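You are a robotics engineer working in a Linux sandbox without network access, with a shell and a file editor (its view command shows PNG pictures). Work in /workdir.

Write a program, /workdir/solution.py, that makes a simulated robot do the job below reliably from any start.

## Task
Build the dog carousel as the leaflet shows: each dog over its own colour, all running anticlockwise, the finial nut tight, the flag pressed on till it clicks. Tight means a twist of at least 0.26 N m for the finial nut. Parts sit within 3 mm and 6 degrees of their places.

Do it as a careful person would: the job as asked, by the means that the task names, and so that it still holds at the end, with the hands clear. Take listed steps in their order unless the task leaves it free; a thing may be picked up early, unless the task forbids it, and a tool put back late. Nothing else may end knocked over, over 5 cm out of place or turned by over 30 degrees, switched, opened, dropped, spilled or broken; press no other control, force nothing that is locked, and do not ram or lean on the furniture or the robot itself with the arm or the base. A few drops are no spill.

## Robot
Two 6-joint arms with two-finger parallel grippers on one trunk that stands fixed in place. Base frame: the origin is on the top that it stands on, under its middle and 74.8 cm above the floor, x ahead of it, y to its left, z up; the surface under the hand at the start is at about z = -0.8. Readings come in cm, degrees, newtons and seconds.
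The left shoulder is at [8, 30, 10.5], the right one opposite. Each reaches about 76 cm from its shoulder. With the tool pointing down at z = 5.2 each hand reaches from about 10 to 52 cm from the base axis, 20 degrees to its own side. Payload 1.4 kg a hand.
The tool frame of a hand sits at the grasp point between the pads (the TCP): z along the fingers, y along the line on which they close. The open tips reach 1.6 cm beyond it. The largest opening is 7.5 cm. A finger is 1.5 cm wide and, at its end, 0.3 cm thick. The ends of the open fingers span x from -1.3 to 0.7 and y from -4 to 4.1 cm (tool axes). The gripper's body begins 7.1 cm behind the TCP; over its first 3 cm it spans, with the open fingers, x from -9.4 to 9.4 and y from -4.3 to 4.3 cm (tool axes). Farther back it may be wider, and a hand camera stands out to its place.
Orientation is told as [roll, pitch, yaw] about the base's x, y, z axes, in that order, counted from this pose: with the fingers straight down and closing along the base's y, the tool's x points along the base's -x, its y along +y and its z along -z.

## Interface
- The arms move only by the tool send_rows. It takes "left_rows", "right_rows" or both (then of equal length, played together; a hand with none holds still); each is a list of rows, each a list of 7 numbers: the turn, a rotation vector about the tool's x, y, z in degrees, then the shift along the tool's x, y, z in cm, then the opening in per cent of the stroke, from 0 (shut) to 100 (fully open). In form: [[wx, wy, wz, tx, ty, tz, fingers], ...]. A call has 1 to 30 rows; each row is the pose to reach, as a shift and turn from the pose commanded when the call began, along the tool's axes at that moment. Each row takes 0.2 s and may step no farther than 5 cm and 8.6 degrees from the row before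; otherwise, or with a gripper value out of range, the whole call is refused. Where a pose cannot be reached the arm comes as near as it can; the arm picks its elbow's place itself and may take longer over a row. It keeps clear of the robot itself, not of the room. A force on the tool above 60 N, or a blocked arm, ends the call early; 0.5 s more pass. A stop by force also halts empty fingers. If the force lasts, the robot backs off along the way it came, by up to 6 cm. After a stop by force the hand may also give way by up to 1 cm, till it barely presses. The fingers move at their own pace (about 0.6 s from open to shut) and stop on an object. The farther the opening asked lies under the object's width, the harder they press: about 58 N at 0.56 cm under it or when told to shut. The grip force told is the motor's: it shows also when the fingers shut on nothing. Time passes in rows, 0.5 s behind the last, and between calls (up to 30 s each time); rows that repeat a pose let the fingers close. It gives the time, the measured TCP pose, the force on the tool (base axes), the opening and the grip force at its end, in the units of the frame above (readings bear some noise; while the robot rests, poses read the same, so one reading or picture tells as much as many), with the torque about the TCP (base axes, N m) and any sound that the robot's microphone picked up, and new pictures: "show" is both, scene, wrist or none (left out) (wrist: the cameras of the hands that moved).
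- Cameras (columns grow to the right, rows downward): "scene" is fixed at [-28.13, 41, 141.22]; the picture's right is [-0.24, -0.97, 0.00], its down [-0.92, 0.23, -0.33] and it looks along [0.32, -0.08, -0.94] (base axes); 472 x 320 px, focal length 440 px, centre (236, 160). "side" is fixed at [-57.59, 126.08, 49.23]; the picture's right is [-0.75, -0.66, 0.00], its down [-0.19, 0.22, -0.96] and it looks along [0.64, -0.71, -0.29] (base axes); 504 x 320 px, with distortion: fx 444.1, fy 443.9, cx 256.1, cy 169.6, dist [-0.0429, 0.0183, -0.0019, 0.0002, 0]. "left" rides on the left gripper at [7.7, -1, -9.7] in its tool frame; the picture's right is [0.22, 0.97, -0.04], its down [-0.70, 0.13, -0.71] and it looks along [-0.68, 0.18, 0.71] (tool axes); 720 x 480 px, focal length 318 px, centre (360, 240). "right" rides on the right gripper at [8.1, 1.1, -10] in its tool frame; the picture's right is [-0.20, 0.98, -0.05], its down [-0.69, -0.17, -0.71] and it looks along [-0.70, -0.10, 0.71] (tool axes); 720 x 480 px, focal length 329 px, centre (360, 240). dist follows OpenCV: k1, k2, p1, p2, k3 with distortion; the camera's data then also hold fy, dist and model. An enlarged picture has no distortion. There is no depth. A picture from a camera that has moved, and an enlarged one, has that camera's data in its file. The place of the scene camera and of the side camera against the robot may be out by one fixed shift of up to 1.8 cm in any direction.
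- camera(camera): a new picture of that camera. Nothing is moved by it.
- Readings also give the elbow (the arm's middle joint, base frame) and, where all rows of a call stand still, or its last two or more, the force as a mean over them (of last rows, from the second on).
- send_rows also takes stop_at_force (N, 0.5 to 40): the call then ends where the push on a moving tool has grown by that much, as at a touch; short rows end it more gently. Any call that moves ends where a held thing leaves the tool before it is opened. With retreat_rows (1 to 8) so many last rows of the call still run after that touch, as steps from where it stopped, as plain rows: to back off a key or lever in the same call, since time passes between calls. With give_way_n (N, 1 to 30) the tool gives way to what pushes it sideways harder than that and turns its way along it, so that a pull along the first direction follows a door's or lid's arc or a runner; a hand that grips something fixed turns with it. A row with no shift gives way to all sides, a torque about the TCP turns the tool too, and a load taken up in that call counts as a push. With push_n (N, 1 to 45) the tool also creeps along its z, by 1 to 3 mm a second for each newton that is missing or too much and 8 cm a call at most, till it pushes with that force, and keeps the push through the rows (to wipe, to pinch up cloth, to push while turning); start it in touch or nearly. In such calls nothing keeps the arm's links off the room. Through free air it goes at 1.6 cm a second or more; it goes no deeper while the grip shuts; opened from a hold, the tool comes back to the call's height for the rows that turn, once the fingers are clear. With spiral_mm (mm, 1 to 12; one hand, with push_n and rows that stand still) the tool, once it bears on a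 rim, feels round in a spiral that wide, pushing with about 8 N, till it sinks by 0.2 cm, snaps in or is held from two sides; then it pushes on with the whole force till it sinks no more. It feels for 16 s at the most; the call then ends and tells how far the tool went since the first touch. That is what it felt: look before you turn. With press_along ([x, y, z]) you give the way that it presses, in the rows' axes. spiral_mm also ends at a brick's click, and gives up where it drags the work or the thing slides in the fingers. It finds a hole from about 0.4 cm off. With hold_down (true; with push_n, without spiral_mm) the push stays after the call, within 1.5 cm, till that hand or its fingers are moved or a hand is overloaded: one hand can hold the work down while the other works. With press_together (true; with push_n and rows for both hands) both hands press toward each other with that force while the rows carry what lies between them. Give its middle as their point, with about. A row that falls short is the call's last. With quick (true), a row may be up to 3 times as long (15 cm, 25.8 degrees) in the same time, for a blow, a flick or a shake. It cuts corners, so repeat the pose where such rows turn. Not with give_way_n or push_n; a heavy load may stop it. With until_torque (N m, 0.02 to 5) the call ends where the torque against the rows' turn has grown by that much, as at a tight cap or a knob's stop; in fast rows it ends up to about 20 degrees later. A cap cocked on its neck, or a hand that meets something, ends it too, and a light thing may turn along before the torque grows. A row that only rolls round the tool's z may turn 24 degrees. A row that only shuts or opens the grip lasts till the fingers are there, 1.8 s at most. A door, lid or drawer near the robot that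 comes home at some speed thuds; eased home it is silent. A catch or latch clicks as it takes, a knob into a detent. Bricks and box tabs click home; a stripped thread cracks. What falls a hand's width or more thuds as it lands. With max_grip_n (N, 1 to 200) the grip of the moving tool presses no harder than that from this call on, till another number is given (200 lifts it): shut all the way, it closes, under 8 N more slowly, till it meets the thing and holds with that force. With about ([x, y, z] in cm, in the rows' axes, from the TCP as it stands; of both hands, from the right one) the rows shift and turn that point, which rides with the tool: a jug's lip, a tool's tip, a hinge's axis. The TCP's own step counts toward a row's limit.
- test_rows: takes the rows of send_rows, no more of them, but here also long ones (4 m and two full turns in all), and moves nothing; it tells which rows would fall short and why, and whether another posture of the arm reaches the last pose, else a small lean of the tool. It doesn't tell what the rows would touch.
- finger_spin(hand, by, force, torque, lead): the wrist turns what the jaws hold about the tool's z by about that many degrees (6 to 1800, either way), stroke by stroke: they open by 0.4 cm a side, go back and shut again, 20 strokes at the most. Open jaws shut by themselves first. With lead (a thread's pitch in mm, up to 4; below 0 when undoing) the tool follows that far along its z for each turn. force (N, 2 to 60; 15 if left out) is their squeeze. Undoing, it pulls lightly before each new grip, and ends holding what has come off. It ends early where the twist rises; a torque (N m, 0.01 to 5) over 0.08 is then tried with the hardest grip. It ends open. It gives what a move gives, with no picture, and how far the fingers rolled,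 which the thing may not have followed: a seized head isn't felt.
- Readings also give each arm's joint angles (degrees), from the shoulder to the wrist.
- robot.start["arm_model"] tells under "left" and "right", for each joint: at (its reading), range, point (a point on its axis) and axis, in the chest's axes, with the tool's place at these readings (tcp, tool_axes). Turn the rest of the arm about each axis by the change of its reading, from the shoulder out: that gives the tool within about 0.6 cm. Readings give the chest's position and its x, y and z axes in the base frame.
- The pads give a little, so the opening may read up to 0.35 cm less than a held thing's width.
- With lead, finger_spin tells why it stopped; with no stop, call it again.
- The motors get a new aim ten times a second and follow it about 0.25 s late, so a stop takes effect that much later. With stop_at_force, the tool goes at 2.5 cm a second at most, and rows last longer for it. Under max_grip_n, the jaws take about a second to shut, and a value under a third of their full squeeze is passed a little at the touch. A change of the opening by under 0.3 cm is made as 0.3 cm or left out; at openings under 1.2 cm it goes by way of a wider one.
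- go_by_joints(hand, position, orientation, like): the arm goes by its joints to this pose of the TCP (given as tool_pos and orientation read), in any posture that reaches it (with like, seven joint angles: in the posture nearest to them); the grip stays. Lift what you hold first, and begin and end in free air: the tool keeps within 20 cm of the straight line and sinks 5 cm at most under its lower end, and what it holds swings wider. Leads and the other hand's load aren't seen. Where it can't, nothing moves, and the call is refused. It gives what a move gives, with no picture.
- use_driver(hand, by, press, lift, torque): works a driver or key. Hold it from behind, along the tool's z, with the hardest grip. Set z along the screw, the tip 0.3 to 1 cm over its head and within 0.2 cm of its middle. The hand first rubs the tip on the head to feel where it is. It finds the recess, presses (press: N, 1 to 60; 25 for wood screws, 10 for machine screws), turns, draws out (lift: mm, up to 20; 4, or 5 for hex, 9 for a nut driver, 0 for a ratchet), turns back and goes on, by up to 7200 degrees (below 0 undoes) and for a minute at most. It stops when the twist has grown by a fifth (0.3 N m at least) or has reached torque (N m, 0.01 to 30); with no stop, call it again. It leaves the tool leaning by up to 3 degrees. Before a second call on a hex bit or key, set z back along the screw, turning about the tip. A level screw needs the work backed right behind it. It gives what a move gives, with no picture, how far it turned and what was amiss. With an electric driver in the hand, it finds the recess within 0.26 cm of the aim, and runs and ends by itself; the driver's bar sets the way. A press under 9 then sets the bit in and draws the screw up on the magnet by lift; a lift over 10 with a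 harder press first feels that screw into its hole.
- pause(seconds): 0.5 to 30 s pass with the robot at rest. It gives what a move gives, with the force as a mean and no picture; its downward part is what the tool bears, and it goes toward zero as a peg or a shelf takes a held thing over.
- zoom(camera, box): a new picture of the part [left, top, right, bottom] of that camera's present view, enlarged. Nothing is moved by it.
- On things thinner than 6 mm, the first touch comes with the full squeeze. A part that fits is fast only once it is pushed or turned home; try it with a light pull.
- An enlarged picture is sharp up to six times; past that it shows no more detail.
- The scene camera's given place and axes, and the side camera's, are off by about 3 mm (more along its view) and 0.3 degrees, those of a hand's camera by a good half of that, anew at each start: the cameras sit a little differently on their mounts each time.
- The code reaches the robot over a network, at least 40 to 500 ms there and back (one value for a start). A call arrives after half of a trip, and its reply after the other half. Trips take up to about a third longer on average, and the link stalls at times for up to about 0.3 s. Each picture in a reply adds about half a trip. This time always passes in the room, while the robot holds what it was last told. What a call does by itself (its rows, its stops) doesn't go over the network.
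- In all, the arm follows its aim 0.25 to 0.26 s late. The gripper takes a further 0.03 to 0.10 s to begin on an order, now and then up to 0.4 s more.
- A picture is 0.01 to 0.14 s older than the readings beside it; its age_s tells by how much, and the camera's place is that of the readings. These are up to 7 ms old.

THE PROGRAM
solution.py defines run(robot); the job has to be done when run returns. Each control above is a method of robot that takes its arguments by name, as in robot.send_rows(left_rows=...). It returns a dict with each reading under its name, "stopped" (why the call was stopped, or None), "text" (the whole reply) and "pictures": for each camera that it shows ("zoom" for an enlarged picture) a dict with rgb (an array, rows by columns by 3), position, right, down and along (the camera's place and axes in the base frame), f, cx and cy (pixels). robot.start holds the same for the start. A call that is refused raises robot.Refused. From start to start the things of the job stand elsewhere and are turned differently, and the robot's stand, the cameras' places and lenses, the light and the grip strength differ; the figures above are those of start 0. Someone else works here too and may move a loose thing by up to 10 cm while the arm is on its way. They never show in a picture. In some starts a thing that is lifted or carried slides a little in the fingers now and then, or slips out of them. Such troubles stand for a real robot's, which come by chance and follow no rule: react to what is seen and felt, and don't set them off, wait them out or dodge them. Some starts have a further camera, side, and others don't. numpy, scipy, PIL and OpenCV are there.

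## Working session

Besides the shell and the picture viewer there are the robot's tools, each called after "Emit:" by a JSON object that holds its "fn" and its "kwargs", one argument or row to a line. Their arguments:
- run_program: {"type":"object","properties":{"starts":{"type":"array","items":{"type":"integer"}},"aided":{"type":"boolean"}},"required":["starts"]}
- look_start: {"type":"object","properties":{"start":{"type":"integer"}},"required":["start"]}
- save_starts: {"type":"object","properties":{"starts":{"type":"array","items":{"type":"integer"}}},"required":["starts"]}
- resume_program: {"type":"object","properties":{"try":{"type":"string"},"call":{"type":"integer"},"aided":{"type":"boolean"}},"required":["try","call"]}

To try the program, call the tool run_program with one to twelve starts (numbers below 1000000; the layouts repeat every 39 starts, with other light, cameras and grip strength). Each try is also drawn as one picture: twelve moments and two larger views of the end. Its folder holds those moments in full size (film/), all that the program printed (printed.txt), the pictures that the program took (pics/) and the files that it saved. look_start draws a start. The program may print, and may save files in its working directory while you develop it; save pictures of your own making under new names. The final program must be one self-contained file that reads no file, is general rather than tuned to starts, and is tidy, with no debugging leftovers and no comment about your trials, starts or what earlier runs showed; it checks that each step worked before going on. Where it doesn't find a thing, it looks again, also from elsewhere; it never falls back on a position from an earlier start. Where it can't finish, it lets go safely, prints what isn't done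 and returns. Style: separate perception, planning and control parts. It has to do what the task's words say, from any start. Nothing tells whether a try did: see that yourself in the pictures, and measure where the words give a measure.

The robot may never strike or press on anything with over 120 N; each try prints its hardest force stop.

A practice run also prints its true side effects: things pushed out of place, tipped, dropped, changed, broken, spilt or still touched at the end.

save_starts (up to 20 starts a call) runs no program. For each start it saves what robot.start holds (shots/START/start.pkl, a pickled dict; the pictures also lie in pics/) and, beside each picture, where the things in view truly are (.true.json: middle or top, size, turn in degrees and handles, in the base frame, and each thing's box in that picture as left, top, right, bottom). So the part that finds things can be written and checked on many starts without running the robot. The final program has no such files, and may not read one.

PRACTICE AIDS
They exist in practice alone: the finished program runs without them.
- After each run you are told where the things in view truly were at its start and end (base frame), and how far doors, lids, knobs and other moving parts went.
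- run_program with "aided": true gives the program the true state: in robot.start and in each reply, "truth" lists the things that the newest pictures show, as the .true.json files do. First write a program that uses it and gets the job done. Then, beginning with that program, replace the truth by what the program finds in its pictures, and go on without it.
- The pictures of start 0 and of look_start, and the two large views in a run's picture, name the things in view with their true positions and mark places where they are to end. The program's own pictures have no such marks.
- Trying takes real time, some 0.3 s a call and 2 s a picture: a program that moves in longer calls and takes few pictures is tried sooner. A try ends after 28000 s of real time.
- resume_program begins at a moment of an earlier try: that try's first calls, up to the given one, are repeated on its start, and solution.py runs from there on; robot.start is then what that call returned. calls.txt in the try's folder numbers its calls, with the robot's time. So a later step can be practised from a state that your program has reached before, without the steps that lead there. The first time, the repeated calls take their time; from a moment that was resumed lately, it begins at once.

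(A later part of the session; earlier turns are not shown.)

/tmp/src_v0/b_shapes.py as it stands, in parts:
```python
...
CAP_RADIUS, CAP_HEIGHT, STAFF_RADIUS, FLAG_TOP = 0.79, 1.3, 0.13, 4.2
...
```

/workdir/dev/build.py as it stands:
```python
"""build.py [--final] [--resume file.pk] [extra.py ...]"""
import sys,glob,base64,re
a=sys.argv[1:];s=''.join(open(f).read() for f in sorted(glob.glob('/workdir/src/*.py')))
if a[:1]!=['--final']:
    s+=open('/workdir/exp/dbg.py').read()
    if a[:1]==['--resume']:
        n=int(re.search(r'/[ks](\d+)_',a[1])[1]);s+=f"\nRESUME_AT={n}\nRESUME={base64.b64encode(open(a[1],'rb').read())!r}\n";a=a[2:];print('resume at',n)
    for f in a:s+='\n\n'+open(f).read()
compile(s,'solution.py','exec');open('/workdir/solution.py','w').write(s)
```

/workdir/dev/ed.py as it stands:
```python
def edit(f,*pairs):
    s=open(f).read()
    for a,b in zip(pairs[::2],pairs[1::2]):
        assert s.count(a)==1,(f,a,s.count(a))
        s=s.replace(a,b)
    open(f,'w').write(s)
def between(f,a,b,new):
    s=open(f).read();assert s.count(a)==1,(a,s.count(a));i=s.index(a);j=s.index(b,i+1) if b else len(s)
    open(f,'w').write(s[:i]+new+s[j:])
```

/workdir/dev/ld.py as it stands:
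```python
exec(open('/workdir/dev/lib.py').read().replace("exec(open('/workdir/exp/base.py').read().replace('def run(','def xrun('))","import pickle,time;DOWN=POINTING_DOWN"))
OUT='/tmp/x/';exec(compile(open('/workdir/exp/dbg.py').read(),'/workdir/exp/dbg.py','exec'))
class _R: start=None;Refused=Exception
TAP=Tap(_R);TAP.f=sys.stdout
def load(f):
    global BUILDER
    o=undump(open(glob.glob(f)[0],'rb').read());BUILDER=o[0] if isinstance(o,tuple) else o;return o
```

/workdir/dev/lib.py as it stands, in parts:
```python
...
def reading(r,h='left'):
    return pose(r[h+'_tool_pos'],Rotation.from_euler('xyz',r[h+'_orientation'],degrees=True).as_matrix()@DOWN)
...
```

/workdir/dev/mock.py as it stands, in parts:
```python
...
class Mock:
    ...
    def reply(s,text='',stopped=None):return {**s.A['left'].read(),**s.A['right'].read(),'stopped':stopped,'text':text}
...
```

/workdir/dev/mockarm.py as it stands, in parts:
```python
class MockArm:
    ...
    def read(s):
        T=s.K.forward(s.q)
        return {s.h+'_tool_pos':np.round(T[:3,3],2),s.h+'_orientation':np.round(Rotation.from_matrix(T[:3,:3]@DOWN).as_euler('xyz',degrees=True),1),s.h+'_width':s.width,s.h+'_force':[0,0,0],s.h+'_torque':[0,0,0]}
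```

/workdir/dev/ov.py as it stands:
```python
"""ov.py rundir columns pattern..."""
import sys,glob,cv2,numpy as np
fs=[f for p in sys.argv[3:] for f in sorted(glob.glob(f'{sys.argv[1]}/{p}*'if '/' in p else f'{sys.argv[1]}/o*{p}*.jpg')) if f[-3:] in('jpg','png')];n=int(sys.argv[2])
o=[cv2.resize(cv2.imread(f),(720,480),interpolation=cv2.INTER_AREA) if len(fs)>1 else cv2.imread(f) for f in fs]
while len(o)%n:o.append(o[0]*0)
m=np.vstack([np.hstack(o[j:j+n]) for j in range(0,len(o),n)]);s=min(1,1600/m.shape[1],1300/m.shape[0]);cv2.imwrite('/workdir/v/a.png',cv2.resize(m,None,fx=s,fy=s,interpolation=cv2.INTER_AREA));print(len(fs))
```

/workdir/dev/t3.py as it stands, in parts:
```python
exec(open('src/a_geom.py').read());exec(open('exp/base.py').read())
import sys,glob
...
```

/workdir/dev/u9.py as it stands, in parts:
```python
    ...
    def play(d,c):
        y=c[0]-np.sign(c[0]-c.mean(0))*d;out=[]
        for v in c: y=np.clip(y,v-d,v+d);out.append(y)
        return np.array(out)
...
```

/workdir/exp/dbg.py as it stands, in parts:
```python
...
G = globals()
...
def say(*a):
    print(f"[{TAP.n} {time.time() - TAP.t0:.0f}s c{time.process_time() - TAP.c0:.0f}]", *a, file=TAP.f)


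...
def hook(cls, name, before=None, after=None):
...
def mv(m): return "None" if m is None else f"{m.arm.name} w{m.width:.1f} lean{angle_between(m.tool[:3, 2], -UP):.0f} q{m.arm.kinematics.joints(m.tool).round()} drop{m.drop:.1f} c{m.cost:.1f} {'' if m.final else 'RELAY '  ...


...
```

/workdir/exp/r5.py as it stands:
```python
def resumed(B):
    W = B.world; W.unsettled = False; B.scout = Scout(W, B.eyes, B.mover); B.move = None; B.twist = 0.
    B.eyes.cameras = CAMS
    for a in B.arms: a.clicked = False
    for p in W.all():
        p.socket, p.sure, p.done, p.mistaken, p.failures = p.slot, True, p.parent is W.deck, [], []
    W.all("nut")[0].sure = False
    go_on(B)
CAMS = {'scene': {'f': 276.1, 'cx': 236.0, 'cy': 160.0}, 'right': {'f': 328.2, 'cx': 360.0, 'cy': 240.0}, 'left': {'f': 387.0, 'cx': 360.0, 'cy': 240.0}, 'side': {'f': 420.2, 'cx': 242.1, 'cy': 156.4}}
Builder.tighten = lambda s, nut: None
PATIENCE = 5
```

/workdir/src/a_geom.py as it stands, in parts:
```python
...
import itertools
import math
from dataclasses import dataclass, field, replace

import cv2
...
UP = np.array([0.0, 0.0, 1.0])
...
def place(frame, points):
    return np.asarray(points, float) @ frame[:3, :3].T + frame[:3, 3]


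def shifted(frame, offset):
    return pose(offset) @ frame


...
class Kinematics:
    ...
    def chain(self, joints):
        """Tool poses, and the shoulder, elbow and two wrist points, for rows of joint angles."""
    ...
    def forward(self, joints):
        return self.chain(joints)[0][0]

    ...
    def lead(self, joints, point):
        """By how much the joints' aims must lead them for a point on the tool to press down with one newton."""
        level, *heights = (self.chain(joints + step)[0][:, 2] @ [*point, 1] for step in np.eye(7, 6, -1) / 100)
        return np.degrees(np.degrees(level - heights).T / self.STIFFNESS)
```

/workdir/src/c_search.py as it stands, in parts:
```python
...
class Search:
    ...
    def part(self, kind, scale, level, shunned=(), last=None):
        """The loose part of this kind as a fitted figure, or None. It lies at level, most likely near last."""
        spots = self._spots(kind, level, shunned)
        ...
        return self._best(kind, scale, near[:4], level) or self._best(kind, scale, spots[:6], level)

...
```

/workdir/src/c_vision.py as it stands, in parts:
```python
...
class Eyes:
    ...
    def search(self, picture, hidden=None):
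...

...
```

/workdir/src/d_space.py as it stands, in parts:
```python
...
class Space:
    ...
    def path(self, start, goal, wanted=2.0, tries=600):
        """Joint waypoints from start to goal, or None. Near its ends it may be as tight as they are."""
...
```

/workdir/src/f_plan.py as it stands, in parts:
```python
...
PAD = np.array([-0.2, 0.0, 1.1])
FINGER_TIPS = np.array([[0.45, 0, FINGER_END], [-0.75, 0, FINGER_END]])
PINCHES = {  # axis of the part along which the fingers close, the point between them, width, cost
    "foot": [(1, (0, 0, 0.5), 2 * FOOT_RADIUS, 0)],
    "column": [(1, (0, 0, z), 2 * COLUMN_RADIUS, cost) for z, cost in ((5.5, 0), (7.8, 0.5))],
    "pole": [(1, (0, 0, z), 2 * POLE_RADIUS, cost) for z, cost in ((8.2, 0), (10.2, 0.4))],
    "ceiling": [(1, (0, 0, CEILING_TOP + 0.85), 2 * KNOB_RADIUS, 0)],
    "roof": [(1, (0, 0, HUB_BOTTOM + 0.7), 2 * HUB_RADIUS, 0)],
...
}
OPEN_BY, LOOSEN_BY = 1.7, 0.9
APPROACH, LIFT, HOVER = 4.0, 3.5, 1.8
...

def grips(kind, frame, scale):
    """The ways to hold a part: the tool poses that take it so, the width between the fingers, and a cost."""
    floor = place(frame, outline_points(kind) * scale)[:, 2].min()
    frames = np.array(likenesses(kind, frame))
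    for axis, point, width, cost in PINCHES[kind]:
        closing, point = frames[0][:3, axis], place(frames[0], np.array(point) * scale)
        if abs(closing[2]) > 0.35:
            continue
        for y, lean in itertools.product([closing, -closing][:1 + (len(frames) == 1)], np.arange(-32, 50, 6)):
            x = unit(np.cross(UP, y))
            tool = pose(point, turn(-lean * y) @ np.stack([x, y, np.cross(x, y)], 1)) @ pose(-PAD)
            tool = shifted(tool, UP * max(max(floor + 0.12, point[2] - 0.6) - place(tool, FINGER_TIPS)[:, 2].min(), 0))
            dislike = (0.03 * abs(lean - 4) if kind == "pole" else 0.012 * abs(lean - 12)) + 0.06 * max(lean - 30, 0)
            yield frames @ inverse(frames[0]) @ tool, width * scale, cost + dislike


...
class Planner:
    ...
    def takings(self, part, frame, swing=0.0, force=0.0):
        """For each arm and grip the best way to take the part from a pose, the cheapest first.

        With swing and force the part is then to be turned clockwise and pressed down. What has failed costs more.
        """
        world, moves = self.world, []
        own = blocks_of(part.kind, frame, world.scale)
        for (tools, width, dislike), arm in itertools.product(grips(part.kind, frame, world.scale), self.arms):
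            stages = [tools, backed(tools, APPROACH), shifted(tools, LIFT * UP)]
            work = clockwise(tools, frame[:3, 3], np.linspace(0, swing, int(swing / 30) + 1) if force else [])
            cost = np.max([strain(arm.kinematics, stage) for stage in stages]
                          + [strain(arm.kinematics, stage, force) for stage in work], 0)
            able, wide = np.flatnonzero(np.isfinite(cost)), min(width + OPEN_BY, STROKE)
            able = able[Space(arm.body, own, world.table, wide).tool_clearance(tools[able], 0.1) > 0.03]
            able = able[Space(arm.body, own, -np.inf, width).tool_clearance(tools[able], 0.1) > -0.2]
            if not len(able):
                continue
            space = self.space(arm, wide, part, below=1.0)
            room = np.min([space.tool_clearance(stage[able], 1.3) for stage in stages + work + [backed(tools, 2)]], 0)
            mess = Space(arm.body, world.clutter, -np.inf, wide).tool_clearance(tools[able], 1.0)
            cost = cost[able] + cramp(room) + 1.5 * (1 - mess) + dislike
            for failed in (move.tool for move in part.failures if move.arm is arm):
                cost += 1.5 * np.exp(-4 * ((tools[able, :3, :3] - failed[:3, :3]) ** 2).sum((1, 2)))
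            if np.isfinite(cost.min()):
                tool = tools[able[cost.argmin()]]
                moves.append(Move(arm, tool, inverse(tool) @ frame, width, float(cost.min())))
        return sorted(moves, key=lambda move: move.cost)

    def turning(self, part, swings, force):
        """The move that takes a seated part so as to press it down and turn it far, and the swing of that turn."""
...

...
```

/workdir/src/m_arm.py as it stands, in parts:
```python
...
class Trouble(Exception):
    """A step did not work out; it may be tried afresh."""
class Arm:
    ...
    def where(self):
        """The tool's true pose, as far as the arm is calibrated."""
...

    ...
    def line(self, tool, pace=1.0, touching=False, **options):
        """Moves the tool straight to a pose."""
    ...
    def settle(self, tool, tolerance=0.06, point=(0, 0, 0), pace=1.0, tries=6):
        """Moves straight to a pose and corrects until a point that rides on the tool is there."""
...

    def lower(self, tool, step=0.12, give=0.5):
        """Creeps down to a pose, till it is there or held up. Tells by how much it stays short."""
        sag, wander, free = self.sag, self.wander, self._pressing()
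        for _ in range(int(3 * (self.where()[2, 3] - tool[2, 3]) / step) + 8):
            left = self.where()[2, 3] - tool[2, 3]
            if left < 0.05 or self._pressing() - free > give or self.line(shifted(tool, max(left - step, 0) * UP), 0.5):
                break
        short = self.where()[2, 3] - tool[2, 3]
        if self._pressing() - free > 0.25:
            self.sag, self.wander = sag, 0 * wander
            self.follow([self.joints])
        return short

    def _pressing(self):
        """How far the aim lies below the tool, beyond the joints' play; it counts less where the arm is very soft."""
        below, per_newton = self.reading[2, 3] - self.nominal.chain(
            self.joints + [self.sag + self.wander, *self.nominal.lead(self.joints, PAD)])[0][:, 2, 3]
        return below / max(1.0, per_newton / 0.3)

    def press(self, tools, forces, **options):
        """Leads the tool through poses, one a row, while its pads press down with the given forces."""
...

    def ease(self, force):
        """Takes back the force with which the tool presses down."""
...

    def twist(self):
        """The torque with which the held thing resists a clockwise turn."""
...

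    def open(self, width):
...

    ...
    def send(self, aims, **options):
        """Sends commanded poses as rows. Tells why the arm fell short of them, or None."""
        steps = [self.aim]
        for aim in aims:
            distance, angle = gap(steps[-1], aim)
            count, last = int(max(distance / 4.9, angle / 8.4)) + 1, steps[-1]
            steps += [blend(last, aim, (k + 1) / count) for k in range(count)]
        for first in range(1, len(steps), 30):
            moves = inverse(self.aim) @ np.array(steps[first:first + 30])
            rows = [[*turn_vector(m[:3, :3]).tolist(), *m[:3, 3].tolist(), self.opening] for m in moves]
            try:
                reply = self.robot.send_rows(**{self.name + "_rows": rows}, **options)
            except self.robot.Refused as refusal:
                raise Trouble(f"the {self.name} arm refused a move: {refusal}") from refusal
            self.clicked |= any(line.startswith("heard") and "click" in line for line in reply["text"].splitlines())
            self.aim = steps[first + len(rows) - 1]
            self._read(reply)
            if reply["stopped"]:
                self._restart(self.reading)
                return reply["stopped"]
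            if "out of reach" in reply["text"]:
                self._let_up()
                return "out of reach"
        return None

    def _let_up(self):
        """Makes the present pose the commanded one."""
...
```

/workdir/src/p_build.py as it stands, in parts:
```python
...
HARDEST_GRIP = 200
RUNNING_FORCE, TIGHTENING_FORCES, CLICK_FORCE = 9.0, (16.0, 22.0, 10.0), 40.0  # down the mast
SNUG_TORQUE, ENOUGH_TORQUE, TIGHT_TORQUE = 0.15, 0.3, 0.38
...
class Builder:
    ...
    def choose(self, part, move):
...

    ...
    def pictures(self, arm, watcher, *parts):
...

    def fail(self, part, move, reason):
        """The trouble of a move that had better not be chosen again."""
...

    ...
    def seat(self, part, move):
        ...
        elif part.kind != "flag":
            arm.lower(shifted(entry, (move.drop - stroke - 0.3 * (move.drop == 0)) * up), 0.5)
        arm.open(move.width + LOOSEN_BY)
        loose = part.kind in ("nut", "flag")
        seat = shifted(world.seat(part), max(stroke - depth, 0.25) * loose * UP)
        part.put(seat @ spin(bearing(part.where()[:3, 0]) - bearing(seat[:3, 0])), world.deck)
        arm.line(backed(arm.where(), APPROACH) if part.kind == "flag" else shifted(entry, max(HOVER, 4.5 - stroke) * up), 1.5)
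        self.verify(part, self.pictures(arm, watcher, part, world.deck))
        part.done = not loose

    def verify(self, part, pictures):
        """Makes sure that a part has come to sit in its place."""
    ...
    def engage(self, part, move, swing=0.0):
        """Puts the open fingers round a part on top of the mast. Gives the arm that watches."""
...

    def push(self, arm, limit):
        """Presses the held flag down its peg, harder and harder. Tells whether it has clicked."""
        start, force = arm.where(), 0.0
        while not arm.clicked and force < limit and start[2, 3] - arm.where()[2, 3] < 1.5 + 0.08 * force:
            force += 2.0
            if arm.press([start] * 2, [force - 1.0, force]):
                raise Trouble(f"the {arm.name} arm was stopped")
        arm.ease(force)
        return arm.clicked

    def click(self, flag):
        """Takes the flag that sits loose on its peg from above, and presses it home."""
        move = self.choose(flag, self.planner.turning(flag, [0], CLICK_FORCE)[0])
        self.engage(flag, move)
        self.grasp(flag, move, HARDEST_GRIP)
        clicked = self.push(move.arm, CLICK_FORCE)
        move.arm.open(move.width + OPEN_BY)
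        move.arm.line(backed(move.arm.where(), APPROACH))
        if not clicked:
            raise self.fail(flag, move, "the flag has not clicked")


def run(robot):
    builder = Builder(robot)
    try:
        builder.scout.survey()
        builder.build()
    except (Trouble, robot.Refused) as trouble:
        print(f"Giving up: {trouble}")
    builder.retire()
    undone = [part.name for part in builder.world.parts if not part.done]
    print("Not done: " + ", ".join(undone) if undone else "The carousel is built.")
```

```bash
cd /workdir && grep -n '"flag"' -A3 src/b_shapes.py | head -12; python3 - <<'E'
import sys;sys.path.insert(0,'dev')
from ed import *
edit('src/m_arm.py','''            self.clicked |= any(line.startswith("heard") and "click" in line for line in reply["text"].splitlines())
''','''            self.clicked |= bool(re.search(r"heard.*(click|snap)", reply["text"]))
''','''        sag, wander, free = self.sag, self.wander, self._pressing()
''','''        sag, wander, free = self.sag, self.wander, self._pressing()
        softness = max(1.0, self._below(self.nominal.lead(self.joints, PAD)[0]) / 0.3)
        step, give = step * softness, give * softness
''','''        """How far the aim lies below the tool, beyond the joints' play; it counts less where the arm is very soft."""
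        below, per_newton = self.reading[2, 3] - self.nominal.chain(
            self.joints + [self.sag + self.wander, *self.nominal.lead(self.joints, PAD)])[0][:, 2, 3]
        return below / max(1.0, per_newton / 0.3)
''','''        """How far the aim lies below the tool, beyond the joints' play."""
        return self._below(self.sag + self.wander)

    def _below(self, lead):
        return self.reading[2, 3] - self.nominal.forward(self.joints + lead)[2, 3]
''')
edit('src/a_geom.py','import math\n','import math\nimport re\n')
edit('src/f_plan.py','''OPEN_BY, LOOSEN_BY''','''ASTRIDE = [(1, (0, 0, CAP_HEIGHT + 1.1), 0.62, 0)]  # the fingers at both sides of the flag's staff, over its cap
OPEN_BY, LOOSEN_BY''','def grips(kind, frame, scale):','def grips(kind, frame, scale, pinches):','in PINCHES[kind]:','in pinches:',
'''        for (tools, width, dislike), arm in itertools.product(grips(part.kind, frame, world.scale), self.arms):
''','''        pinches = ASTRIDE if force and part.kind == "flag" else PINCHES[part.kind]
        for (tools, width, dislike), arm in itertools.product(grips(part.kind, frame, world.scale, pinches), self.arms):
''')
edit('src/p_build.py','part.done = not loose','part.done = arm.clicked if part.kind == "flag" else not loose','(16.0, 22.0, 10.0), 40.0','(16.0, 22.0, 10.0), 48.0')
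between('src/p_build.py','    def push(self','def run(robot)','''    def push(self, arm):
        """Presses down, harder and harder. Tells whether something has clicked."""
        start, force, arm.clicked = arm.where(), 0.0, False
        while not arm.clicked and force < CLICK_FORCE and start[2, 3] - arm.where()[2, 3] < 0.8 + 0.03 * force:
            force += 3.0
            if arm.press([start] * 2, [force - 1.5, force]):
                raise Trouble(f"the {arm.name} arm was stopped")
        arm.ease(force)
        return arm.clicked

    def click(self, flag):
        """Sets the fingertips on the cap of the flag that sits loose on its peg, and presses it home."""
        move = self.choose(flag, self.planner.turning(flag, [0], CLICK_FORCE)[0])
        arm = move.arm
        self.engage(flag, move)
        tips, cap = place(move.tool, FINGER_TIPS), place(move.tool @ move.hold, CAP_HEIGHT * self.world.scale * UP)
        tool = shifted(move.tool, cap - np.average(tips, 0, np.exp(5 * (cap[2] - tips[:, 2]))))
        arm.settle(shifted(tool, 0.45 * UP), 0.07)
        arm.open(move.width)
        arm.lower(tool)
        clicked = self.push(arm)
        arm.open(move.width + OPEN_BY)
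        arm.line(shifted(arm.where(), APPROACH * UP))
        self.verify(flag, self.pictures(arm, None))
        if not clicked:
            raise self.fail(flag, move, "the flag has not clicked")


''')
edit('src/p_build.py','        self.engage(flag, move)\n','        watcher = self.engage(flag, move)\n','self.pictures(arm, None))','self.pictures(arm, watcher, flag, self.world.deck))')
E
cat > exp/r6.py <<'E'
PATIENCE = 3
def _t(s, m, r, *a, **k):
    if not G.get("tested"):
        G["tested"] = 1; s._let_up(); say("let up", twist(s.aim, s.reading), s.force)
hook("Arm", "press", after=_t)
E
python3 dev/build.py --resume runs/017_start9/k0989_nut.pk exp/r5.py exp/r6.py
```

```text
162:        "flag": [(0, 0, "blue"), (CAP_RADIUS, 0, "blue"), (CAP_RADIUS, CAP_HEIGHT, "blue"),
163-                 (STAFF_RADIUS, CAP_HEIGHT, "gold"), (STAFF_RADIUS, FLAG_TOP, "gold"), (0, FLAG_TOP)],
164-    }
165-    origin = np.zeros(3)
--
168:    shapes["flag"].append((Plate(PENNANT, 0.02, "blue"), origin))
169-    long, wide = RACK_HALF
170-    shapes["rack"] = [(Plate([(-long, 0), (long, 0), (long, RACK_TOP), (-long, RACK_TOP)], wide, "wood"), origin)]
171-    hole = Plate([(x * DOG_HOLE, DOG_BACK + z) for x, z in ((-1, -0.04), (1, -0.04), (1, 0.03), (-1, 0.03))],
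--
182:              "flag": "blue", **{colour: colour for colour in DOGS}}
183-RACK_HOLES = np.array([[x * RACK_PITCH, y * RACK_PITCH, POLE_SEAT] for x in (-1, 0, 1) for y in (-0.5, 0.5)])
resume at 989
```

Emit:
{"fn": "resume_program", "kwargs": {
  "try": "017_start9",
  "call": 989,
  "aided": true
}}

```text
start 9: the program ran to its end; ended at 1476 s after 110 calls; force stops 0; side effects: none; picture: runs/028_start9/film.png
truly, at the start (base frame, cm): carousel deck middle [34.0, 29.5, 8.1], turned 77.0 degrees; column foot middle [31.7, 44.0, -0.4], turned 139.0 degrees; carousel column middle [35.5, 62.2, 3.6], turned 11.0 degrees; carousel ceiling middle [45.1, 48.5, 0.6], turned -83.0 degrees; striped carousel roof middle [44.5, 6.2, 1.4], turned -82.0 degrees; carousel pole middle [21.2, 52.8, 5.0], turned -25.0 degrees; red card dog middle [16.2, 23.0, 0.5], turned 156.0 degrees; carousel pole middle [22.6, 49.5, 5.0], turned -102.0 degrees; orange card dog middle [20.0, 36.3, 0.5], turned 73.0 degrees; carousel pole middle [23.9, 46.3, 5.0], turned 18.0 degrees; yellow card dog middle [26.0, 7.9, 0.5], turned -100.0 degrees; carousel pole middle [24.5, 54.1, 5.0], turned -162.0 degrees; green card dog middle [17.6, 2.0, 0.5], turned -49.0 degrees; carousel pole middle [25.8, 50.9, 5.0], turned -131.0 degrees; blue card dog middle [31.8, 5.5, 0.5], turned 27.0 degrees; carousel pole middle [27.2, 47.6, 5.0], turned 67.0 degrees
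truly, at the end (base frame, cm): carousel deck middle [34.2, 29.4, 8.1], turned 80.0 degrees; column foot middle [34.2, 29.5, 1.6], turned 144.0 degrees; carousel column middle [34.3, 29.5, 6.5], turned -44.0 degrees; carousel ceiling middle [34.2, 29.5, 11.3], turned -92.0 degrees; striped carousel roof middle [34.2, 29.5, 13.6], turned -46.0 degrees; carousel pole middle [37.5, 33.7, 5.1], turned -101.0 degrees; red card dog middle [39.4, 28.9, 4.0], turned 80.0 degrees; carousel pole middle [31.1, 25.3, 5.1], turned 120.0 degrees; orange card dog middle [37.3, 33.8, 4.0], turned 140.0 degrees; carousel pole middle [29.0, 30.1, 5.1], turned -30.0 degrees; yellow card dog middle [32.1, 34.3, 4.0], turned -160.0 degrees; carousel pole middle [39.4, 28.8, 5.1], turned 120.0 degrees; green card dog middle [29.0, 30.0, 4.0], turned -103.0 degrees; carousel pole middle [36.3, 24.5, 5.1], turned 136.0 degrees; blue card dog middle [31.2, 25.2, 4.0], turned -42.0 degrees; carousel pole middle [32.2, 34.3, 5.1], turned 94.0 degrees
Trying again: the hands have no way to handle the flag
Trying again: the hands have no way to handle the flag
Giving up the flag could not be mounted
['flag']
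calls 1099 wall 192 cpu 17
```

```bash
cd /workdir && grep -B1 -A2 "let up" runs/028_start9/log.txt | cut -c1-170;  cut -c1-170 runs/028_start9/log.txt | tail -32
```

```text
[1039 82s c7]   press 9 F[ 5.  -2.2 12.9] T[0.28 0.24 0.13] err[ 0.02 -0.07 -0.01 -0.05] 
[1040 85s c7] let up [-0.09  0.3   0.03 -0.05  0.03 -0.07] [-0.3  0.5  0.6]
[1041 101s c7]   > send_rows stopped in row 10 (left hand): the torque grew by the amount asked; the commanded pose is now the measured one
[1041 101s c7]   press 9 F[2.5 1.3 1.5] T[-0.02 -0.02 -0.07] err[11.85  0.14 -0.25 -0.01] stopped in row 10 (left hand): the torque grew by the amount asked; the commande
[1003 17s c3]   _refit nut 0.99 n80 g1 p1 d[ 0.    0.    0.    0.06 -0.06  0.  ] hand[-0.01  0.02  0.19]
[1009 21s c3]   shut 2.48 44.5
[1013 32s c3]   watcher (array([ 49.,  -8., 124.,  22.,  71., -99.]), array([  3.36, -38.43,   0.38]))
[1015 36s c5]   measure nut 0.88 n80 g1 p2 d[ 0.5  -0.33  0.    0.01  0.01 -0.02] deck 219/305[1.06 0.06 0.02] hand[-0.17  0.12  0.3 ]
[1020 42s c7]   measure nut 0.85 n84 g1 p2 d[-0.05 -0.04  0.   -0.02 -0.02  0.02] deck 234/294[-0.57 -0.01  0.03] hand[-0.11  0.06  0.27]
[1038 77s c7]   lower 14 calls, short 0.53 F[-1.7 -3.1  0.5]
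[1039 82s c7]   press 9 F[ 5.  -2.2 12.9] T[0.28 0.24 0.13] err[ 0.02 -0.07 -0.01 -0.05] 
[1040 85s c7] let up [-0.09  0.3   0.03 -0.05  0.03 -0.07] [-0.3  0.5  0.6]
[1041 101s c7]   > send_rows stopped in row 10 (left hand): the torque grew by the amount asked; the commanded pose is now the measured one
[1041 101s c7]   press 9 F[2.5 1.3 1.5] T[-0.02 -0.02 -0.07] err[11.85  0.14 -0.25 -0.01] stopped in row 10 (left hand): the torque grew by the amount asked; the commande
[1045 107s c8]   _refit deck 0.54 n1680 g1 p2 d[ 0.    0.    4.34  0.21 -0.06  0.  ] hand[-0.2   0.17  0.32]
[1045 108s c9]   inspect nut 0.88 n140 g1 p2 d[ 0.12 -0.05 -0.    0.01 -0.03  0.  ] seat[70.91  0.53]
[1045 108s c9] == ADVANCE nut deck
[1045 109s c10] == ADVANCE flag 
[1045 109s c11] plan flag [47.25 27.31  1.17]y8t90.0 left w1.5 lean14 q[ 13.  44.  73.  68. 101. -64.] drop0.0 c1.4 
[1049 115s c11]   _refit flag 0.93 n75 g1 p1 d[-0.   -0.   -0.31 -0.04 -0.    0.  ] hand[0.01 0.   0.04]
[1055 119s c12]   _refit flag 0.93 n91 g1 p1 d[0.   0.   0.45 0.01 0.15 0.  ] hand[-0.01 -0.04  0.1 ]
[1059 121s c12]   shut 1.36 57.3
[1062 127s c12]   watcher (array([ 49.,  -8., 124.,  22.,  71., -99.]), array([  3.09, -38.43,  -1.46]))
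[1064 130s c13]   measure flag 0.64 n107 g1 p2 d[-0.19 -0.28  2.36 -0.05 -0.02  0.05] deck 16/33[ 0.04  0.03 -0.1 ] pole 172/230 hand[-0.07  0.02  0.34]
[1068 135s c14]   measure flag 0.67 n112 g1 p2 d[ 0.06 -0.02  0.25  0.05  0.01  0.03] deck 8/26[-0.    0.02 -0.02] pole 151/221 hand[-0.1   0.03  0.38]
[1087 178s c14]   lower 13 calls, short 0.23 F[ 0.2  3.4 -5.2]
[1091 182s c15]   _refit deck 0.54 n1563 g1 p2 d[0.   0.   1.18 0.21 0.09 0.  ] hand[-0.39  0.1   0.34]
[1091 183s c16]   inspect flag 0.81 n158 g1 p2 d[ 0.07  0.38 -0.23  0.03 -0.05 -0.11] seat[77.37  0.14]
[1091 183s c16] == ADVANCE flag deck
[1091 183s c16] plan flag [33.99 28.47 19.36]y70t0.4 None
[1091 183s c16] !! TROUBLE the hands have no way to handle the flag
[1093 185s c16] == ADVANCE flag deck
[1093 186s c17] plan flag [33.99 28.47 19.36]y70t0.4 None
[1093 186s c17] !! TROUBLE the hands have no way to handle the flag
[1095 187s c17] !! TROUBLE the flag could not be mounted
[1099 192s c17] END
```

```bash
cd /workdir && export OMP_NUM_THREADS=1; python3 - <<'E'
exec(open('/workdir/dev/ld.py').read())
B=load('/workdir/runs/028_start9/k1091_flag.pk');f=B.world.all('flag')[0]
for F in (20,30,36,40,44,48):
    ms=B.planner.takings(f,f.where(),0,F);print(F,[mv(m) for m in ms[:3]])
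print(B.arms[0].kinematics.limits.T)
E
```

```text
20 ['left w0.6 lean40 q[  9. -19. 106.  59. 110.  33.] drop0.0 c1.1 ', 'left w0.6 lean32 q[  24.  -18.  110.   73.  116. -115.] drop0.0 c1.5 ', 'left w0.6 lean46 q[ 16. -17. 106.  63. 125.  52.] drop0.0 c2.0 ']
30 ['left w0.6 lean40 q[  9. -19. 106.  59. 110.  33.] drop0.0 c1.1 ', 'left w0.6 lean32 q[  24.  -18.  110.   73.  116. -115.] drop0.0 c1.6 ', 'left w0.6 lean46 q[ 16. -17. 106.  63. 125.  52.] drop0.0 c2.0 ']
36 ['left w0.6 lean40 q[  9. -19. 106.  59. 110.  33.] drop0.0 c1.2 ', 'left w0.6 lean46 q[ 16. -17. 106.  63. 125.  52.] drop0.0 c2.0 ']
40 ['left w0.6 lean40 q[  9. -19. 106.  59. 110.  33.] drop0.0 c1.5 ', 'left w0.6 lean46 q[ 16. -17. 106.  63. 125.  52.] drop0.0 c2.2 ']
44 ['left w0.6 lean46 q[ 16. -17. 106.  63. 125.  52.] drop0.0 c2.4 ']
48 []
[[-148.  -88.    2.  -88.    2. -118.]
 [ 173.  118.  175.   88.  178.  118.]]
```

```bash
cd /workdir && python3 - <<'E'
import sys;sys.path.insert(0,'dev')
from ed import *
edit('src/p_build.py','''        move = self.choose(flag, self.planner.turning(flag, [0], CLICK_FORCE)[0])
''','''        moves = (self.planner.turning(flag, [0], share * CLICK_FORCE)[0] for share in (0.8, 0.6, 0.4))
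        move = self.choose(flag, next(filter(None, moves), None))
''','10.0), 48.0','10.0), 45.0')
E
echo "PATIENCE = 3" > exp/r6.py; python3 dev/build.py --resume runs/017_start9/k0989_nut.pk exp/r5.py exp/r6.py
```

```text
resume at 989
```

Emit:
{"fn": "resume_program", "kwargs": {
  "try": "017_start9",
  "call": 989,
  "aided": true
}}

```text
start 9: the program ran to its end; ended at 1502 s after 131 calls; force stops 0; side effects: none; picture: runs/029_start9/film.png
truly, at the start (base frame, cm): carousel deck middle [34.0, 29.5, 8.1], turned 77.0 degrees; column foot middle [31.7, 44.0, -0.4], turned 139.0 degrees; carousel column middle [35.5, 62.2, 3.6], turned 11.0 degrees; carousel ceiling middle [45.1, 48.5, 0.6], turned -83.0 degrees; striped carousel roof middle [44.5, 6.2, 1.4], turned -82.0 degrees; carousel pole middle [21.2, 52.8, 5.0], turned -25.0 degrees; red card dog middle [16.2, 23.0, 0.5], turned 156.0 degrees; carousel pole middle [22.6, 49.5, 5.0], turned -102.0 degrees; orange card dog middle [20.0, 36.3, 0.5], turned 73.0 degrees; carousel pole middle [23.9, 46.3, 5.0], turned 18.0 degrees; yellow card dog middle [26.0, 7.9, 0.5], turned -100.0 degrees; carousel pole middle [24.5, 54.1, 5.0], turned -162.0 degrees; green card dog middle [17.6, 2.0, 0.5], turned -49.0 degrees; carousel pole middle [25.8, 50.9, 5.0], turned -131.0 degrees; blue card dog middle [31.8, 5.5, 0.5], turned 27.0 degrees; carousel pole middle [27.2, 47.6, 5.0], turned 67.0 degrees
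truly, at the end (base frame, cm): carousel deck middle [33.9, 29.4, 8.1], turned 76.0 degrees; column foot middle [33.9, 29.4, 1.6], turned 140.0 degrees; carousel column middle [34.0, 29.4, 6.5], turned -48.0 degrees; carousel ceiling middle [33.9, 29.4, 11.3], turned -96.0 degrees; striped carousel roof middle [34.0, 29.4, 13.6], turned -50.0 degrees; carousel pole middle [37.4, 33.4, 5.1], turned -105.0 degrees; red card dog middle [39.1, 28.6, 4.0], turned 76.0 degrees; carousel pole middle [30.3, 25.6, 5.1], turned 116.0 degrees; orange card dog middle [37.3, 33.5, 4.0], turned 136.0 degrees; carousel pole middle [28.7, 30.4, 5.1], turned -34.0 degrees; yellow card dog middle [32.1, 34.4, 4.0], turned -163.0 degrees; carousel pole middle [39.1, 28.4, 5.1], turned 117.0 degrees; green card dog middle [28.7, 30.3, 4.0], turned -106.0 degrees; carousel pole middle [35.7, 24.4, 5.1], turned 132.0 degrees; blue card dog middle [30.4, 25.5, 4.0], turned -46.0 degrees; purple card dog middle [35.8, 24.5, 4.0], turned 16.0 degrees
[]
calls 1120 wall 238 cpu 24
```

```bash
cd /workdir && grep -A3 "short" runs/029_start9/log.txt | head -4| cut -c1-170;  cut -c1-170 runs/029_start9/log.txt | tail -24; python3 dev/ov.py runs/029_start9 2 $(ls runs/029_start9/o*ins_flag_0.jpg | tail -2 | sed 's/.*\/o\([0-9]*_ins\).*/\1/')
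```

```text
[1034 79s c7]   lower 13 calls, short 0.54 F[-1.6 -1.3  0.9]
[1035 83s c7]   press 9 F[ 5.1 -2.3 12.2] T[0.39 0.23 0.05] err[-0.05 -0.08 -0.07 -0.05] 
[1036 93s c7]   press 9 F[-1.3 -2.5  6.1] T[ 0.17 -0.09  0.09] err[-0.08 -0.08 -0.22 -0.13] 
[1037 96s c7]   press 0 F[-1.4 -0.4 -0.2] T[0.   0.09 0.01] err[-0.06  0.02 -0.07  0.09] 
[1059 123s c12]   watcher (array([ 49.,  -8., 124.,  22.,  71., -99.]), array([  3.29, -38.42,  -1.44]))
[1061 126s c13]   measure flag 0.66 n120 g1 p2 d[ 0.16 -0.36  2.74 -0.04 -0.   -0.01] deck 20/36[ 0.    0.02 -0.16] pole 171/221 hand[-0.09  0.03  0.37]
[1064 130s c14]   measure flag 0.64 n133 g1 p2 d[ 0.04  0.03  0.56 -0.02 -0.01 -0.01] deck 11/28[-0.   -0.01 -0.05] pole 163/221 hand[-0.06  0.02  0.37]
[1083 173s c14]   lower 16 calls, short 0.14 F[-3.7 -0.4 -0.2]
[1087 179s c15]   _refit deck 0.55 n1511 g1 p2 d[0.   0.   0.51 0.1  0.12 0.  ] hand[-0.24  0.14  0.25]
[1087 180s c16]   inspect flag 0.81 n152 g1 p2 d[-0.03 -0.23 -0.26 -0.   -0.01 -0.1 ] seat[78.33  0.15]
[1087 180s c16] == ADVANCE flag deck
[1087 180s c16] plan flag [33.59 28.44 19.37]y66 left w0.6 lean40 q[  8. -22. 107.  58. 106.  28.] drop0.0 c1.2 
[1089 183s c16]   watcher (array([ 49.,  -8., 124.,  22.,  71., -99.]), array([  3.18, -38.32,  -0.41]))
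[1091 186s c18]   _refit deck 0.55 n1399 g1 p2 d[ 0.    0.   -0.07 -0.2   0.03  0.  ] hand[0.   0.11 0.1 ]
[1091 186s c19]   inspect flag 0.78 n138 g1 p2 d[ 0.22  0.11  0.45 -0.02  0.   -0.01] seat[78.78  0.14]
[1095 191s c20]   _refit deck 0.58 n1584 g1 p2 d[ 0.    0.   -0.16  0.14  0.08  0.  ] hand[-0.16  0.02  0.22]
[1095 192s c21]   inspect flag 0.85 n154 g1 p2 d[-0.14 -0.02 -0.16  0.   -0.    0.02] seat[78.62  0.16]
[1106 211s c21]   lower 7 calls, short 0.24 F[ 0.8 -3.1  2.8]
[1107 214s c21]   press 3 F[0.1 0.7 1.5] T[ 0.   -0.05 -0.1 ] err[-0.24 -0.05 -0.08  0.  ] 
[1108 217s c21]   press 6 F[ 1.  -0.3  6.3] T[ 0.09  0.01 -0.01] err[-0.27 -0.08 -0.04 -0.05] 
[1109 219s c21]   press 9 F[0.8 2.1 7.9] T[ 0.01 -0.07 -0.07] err[-0.41 -0.12 -0.08 -0.14] 
[1110 222s c21]   press 12 F[ 0.9 -0.6 12.8] T[ 0.06 -0.06  0.02] err[-0.25 -0.21 -0.06 -0.22] 
[1111 224s c21]   > send_rows heard: snap
[1111 224s c21]   press 15 F[ 0.3 -1.  12. ] T[ 0.13 -0.01  0.03] err[-0.25 -0.22  0.   -0.55] 
[1112 228s c21]   press 0 F[-1.3  0.4 -0.2] T[0.03 0.01 0.  ] err[-0.01  0.21 -0.03  0.44] 
[1116 232s c22]   _refit deck 0.51 n1474 g1 p2 d[0.   0.   0.31 0.01 0.   0.  ] hand[-0.12  0.05  0.4 ]
[1116 233s c23]   inspect flag 0.55 n173 g1 p2 d[ 0.45 -0.12 -3.01  0.03 -0.   -0.12] seat[75.61  0.03]
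[1120 238s c23] END
4
```

View /workdir/v/a.png

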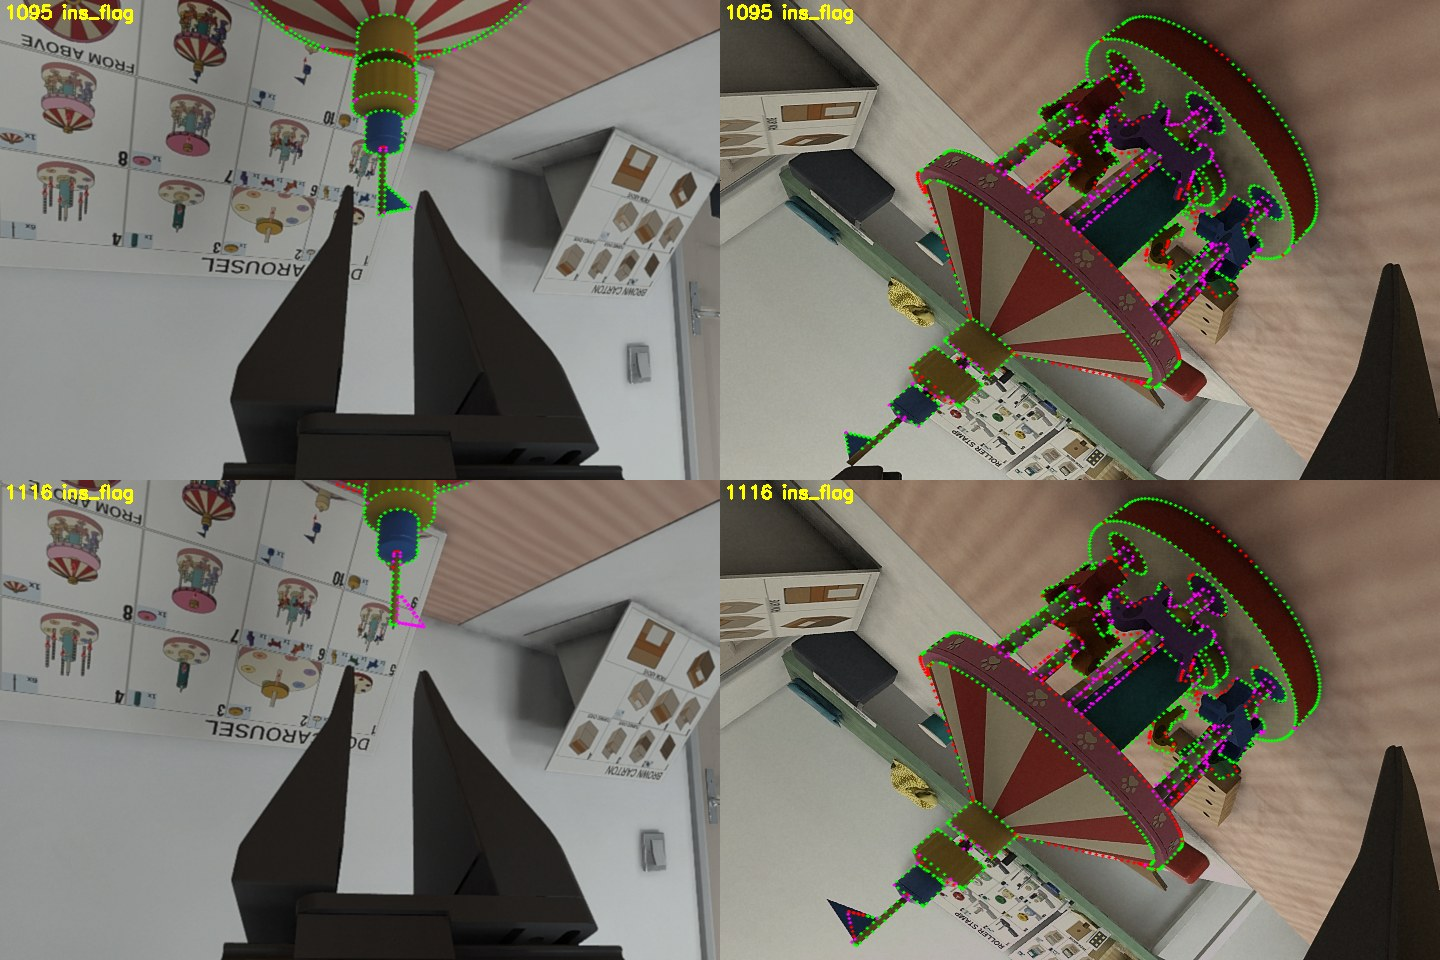

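```bash
cd /workdir && python3 - <<'E'
import sys;sys.path.insert(0,'dev')
from ed import *
edit('src/p_build.py','''        self.verify(flag, self.pictures(arm, watcher, flag, self.world.deck))
        if not clicked:
''','''        if not clicked:
            self.verify(flag, self.pictures(arm, watcher, flag, self.world.deck))
''')
E
cat > exp/lim.py <<'E'
TR = [0]
hook("Builder", "recover", lambda s, part: TR.__setitem__(0, TR[0] + 1))
def STOP(B, part): return time.time() - TAP.t0 > 4200 or TR[0] >= 12
E
python3 dev/build.py exp/lim.py
```

```text
(no output)
```

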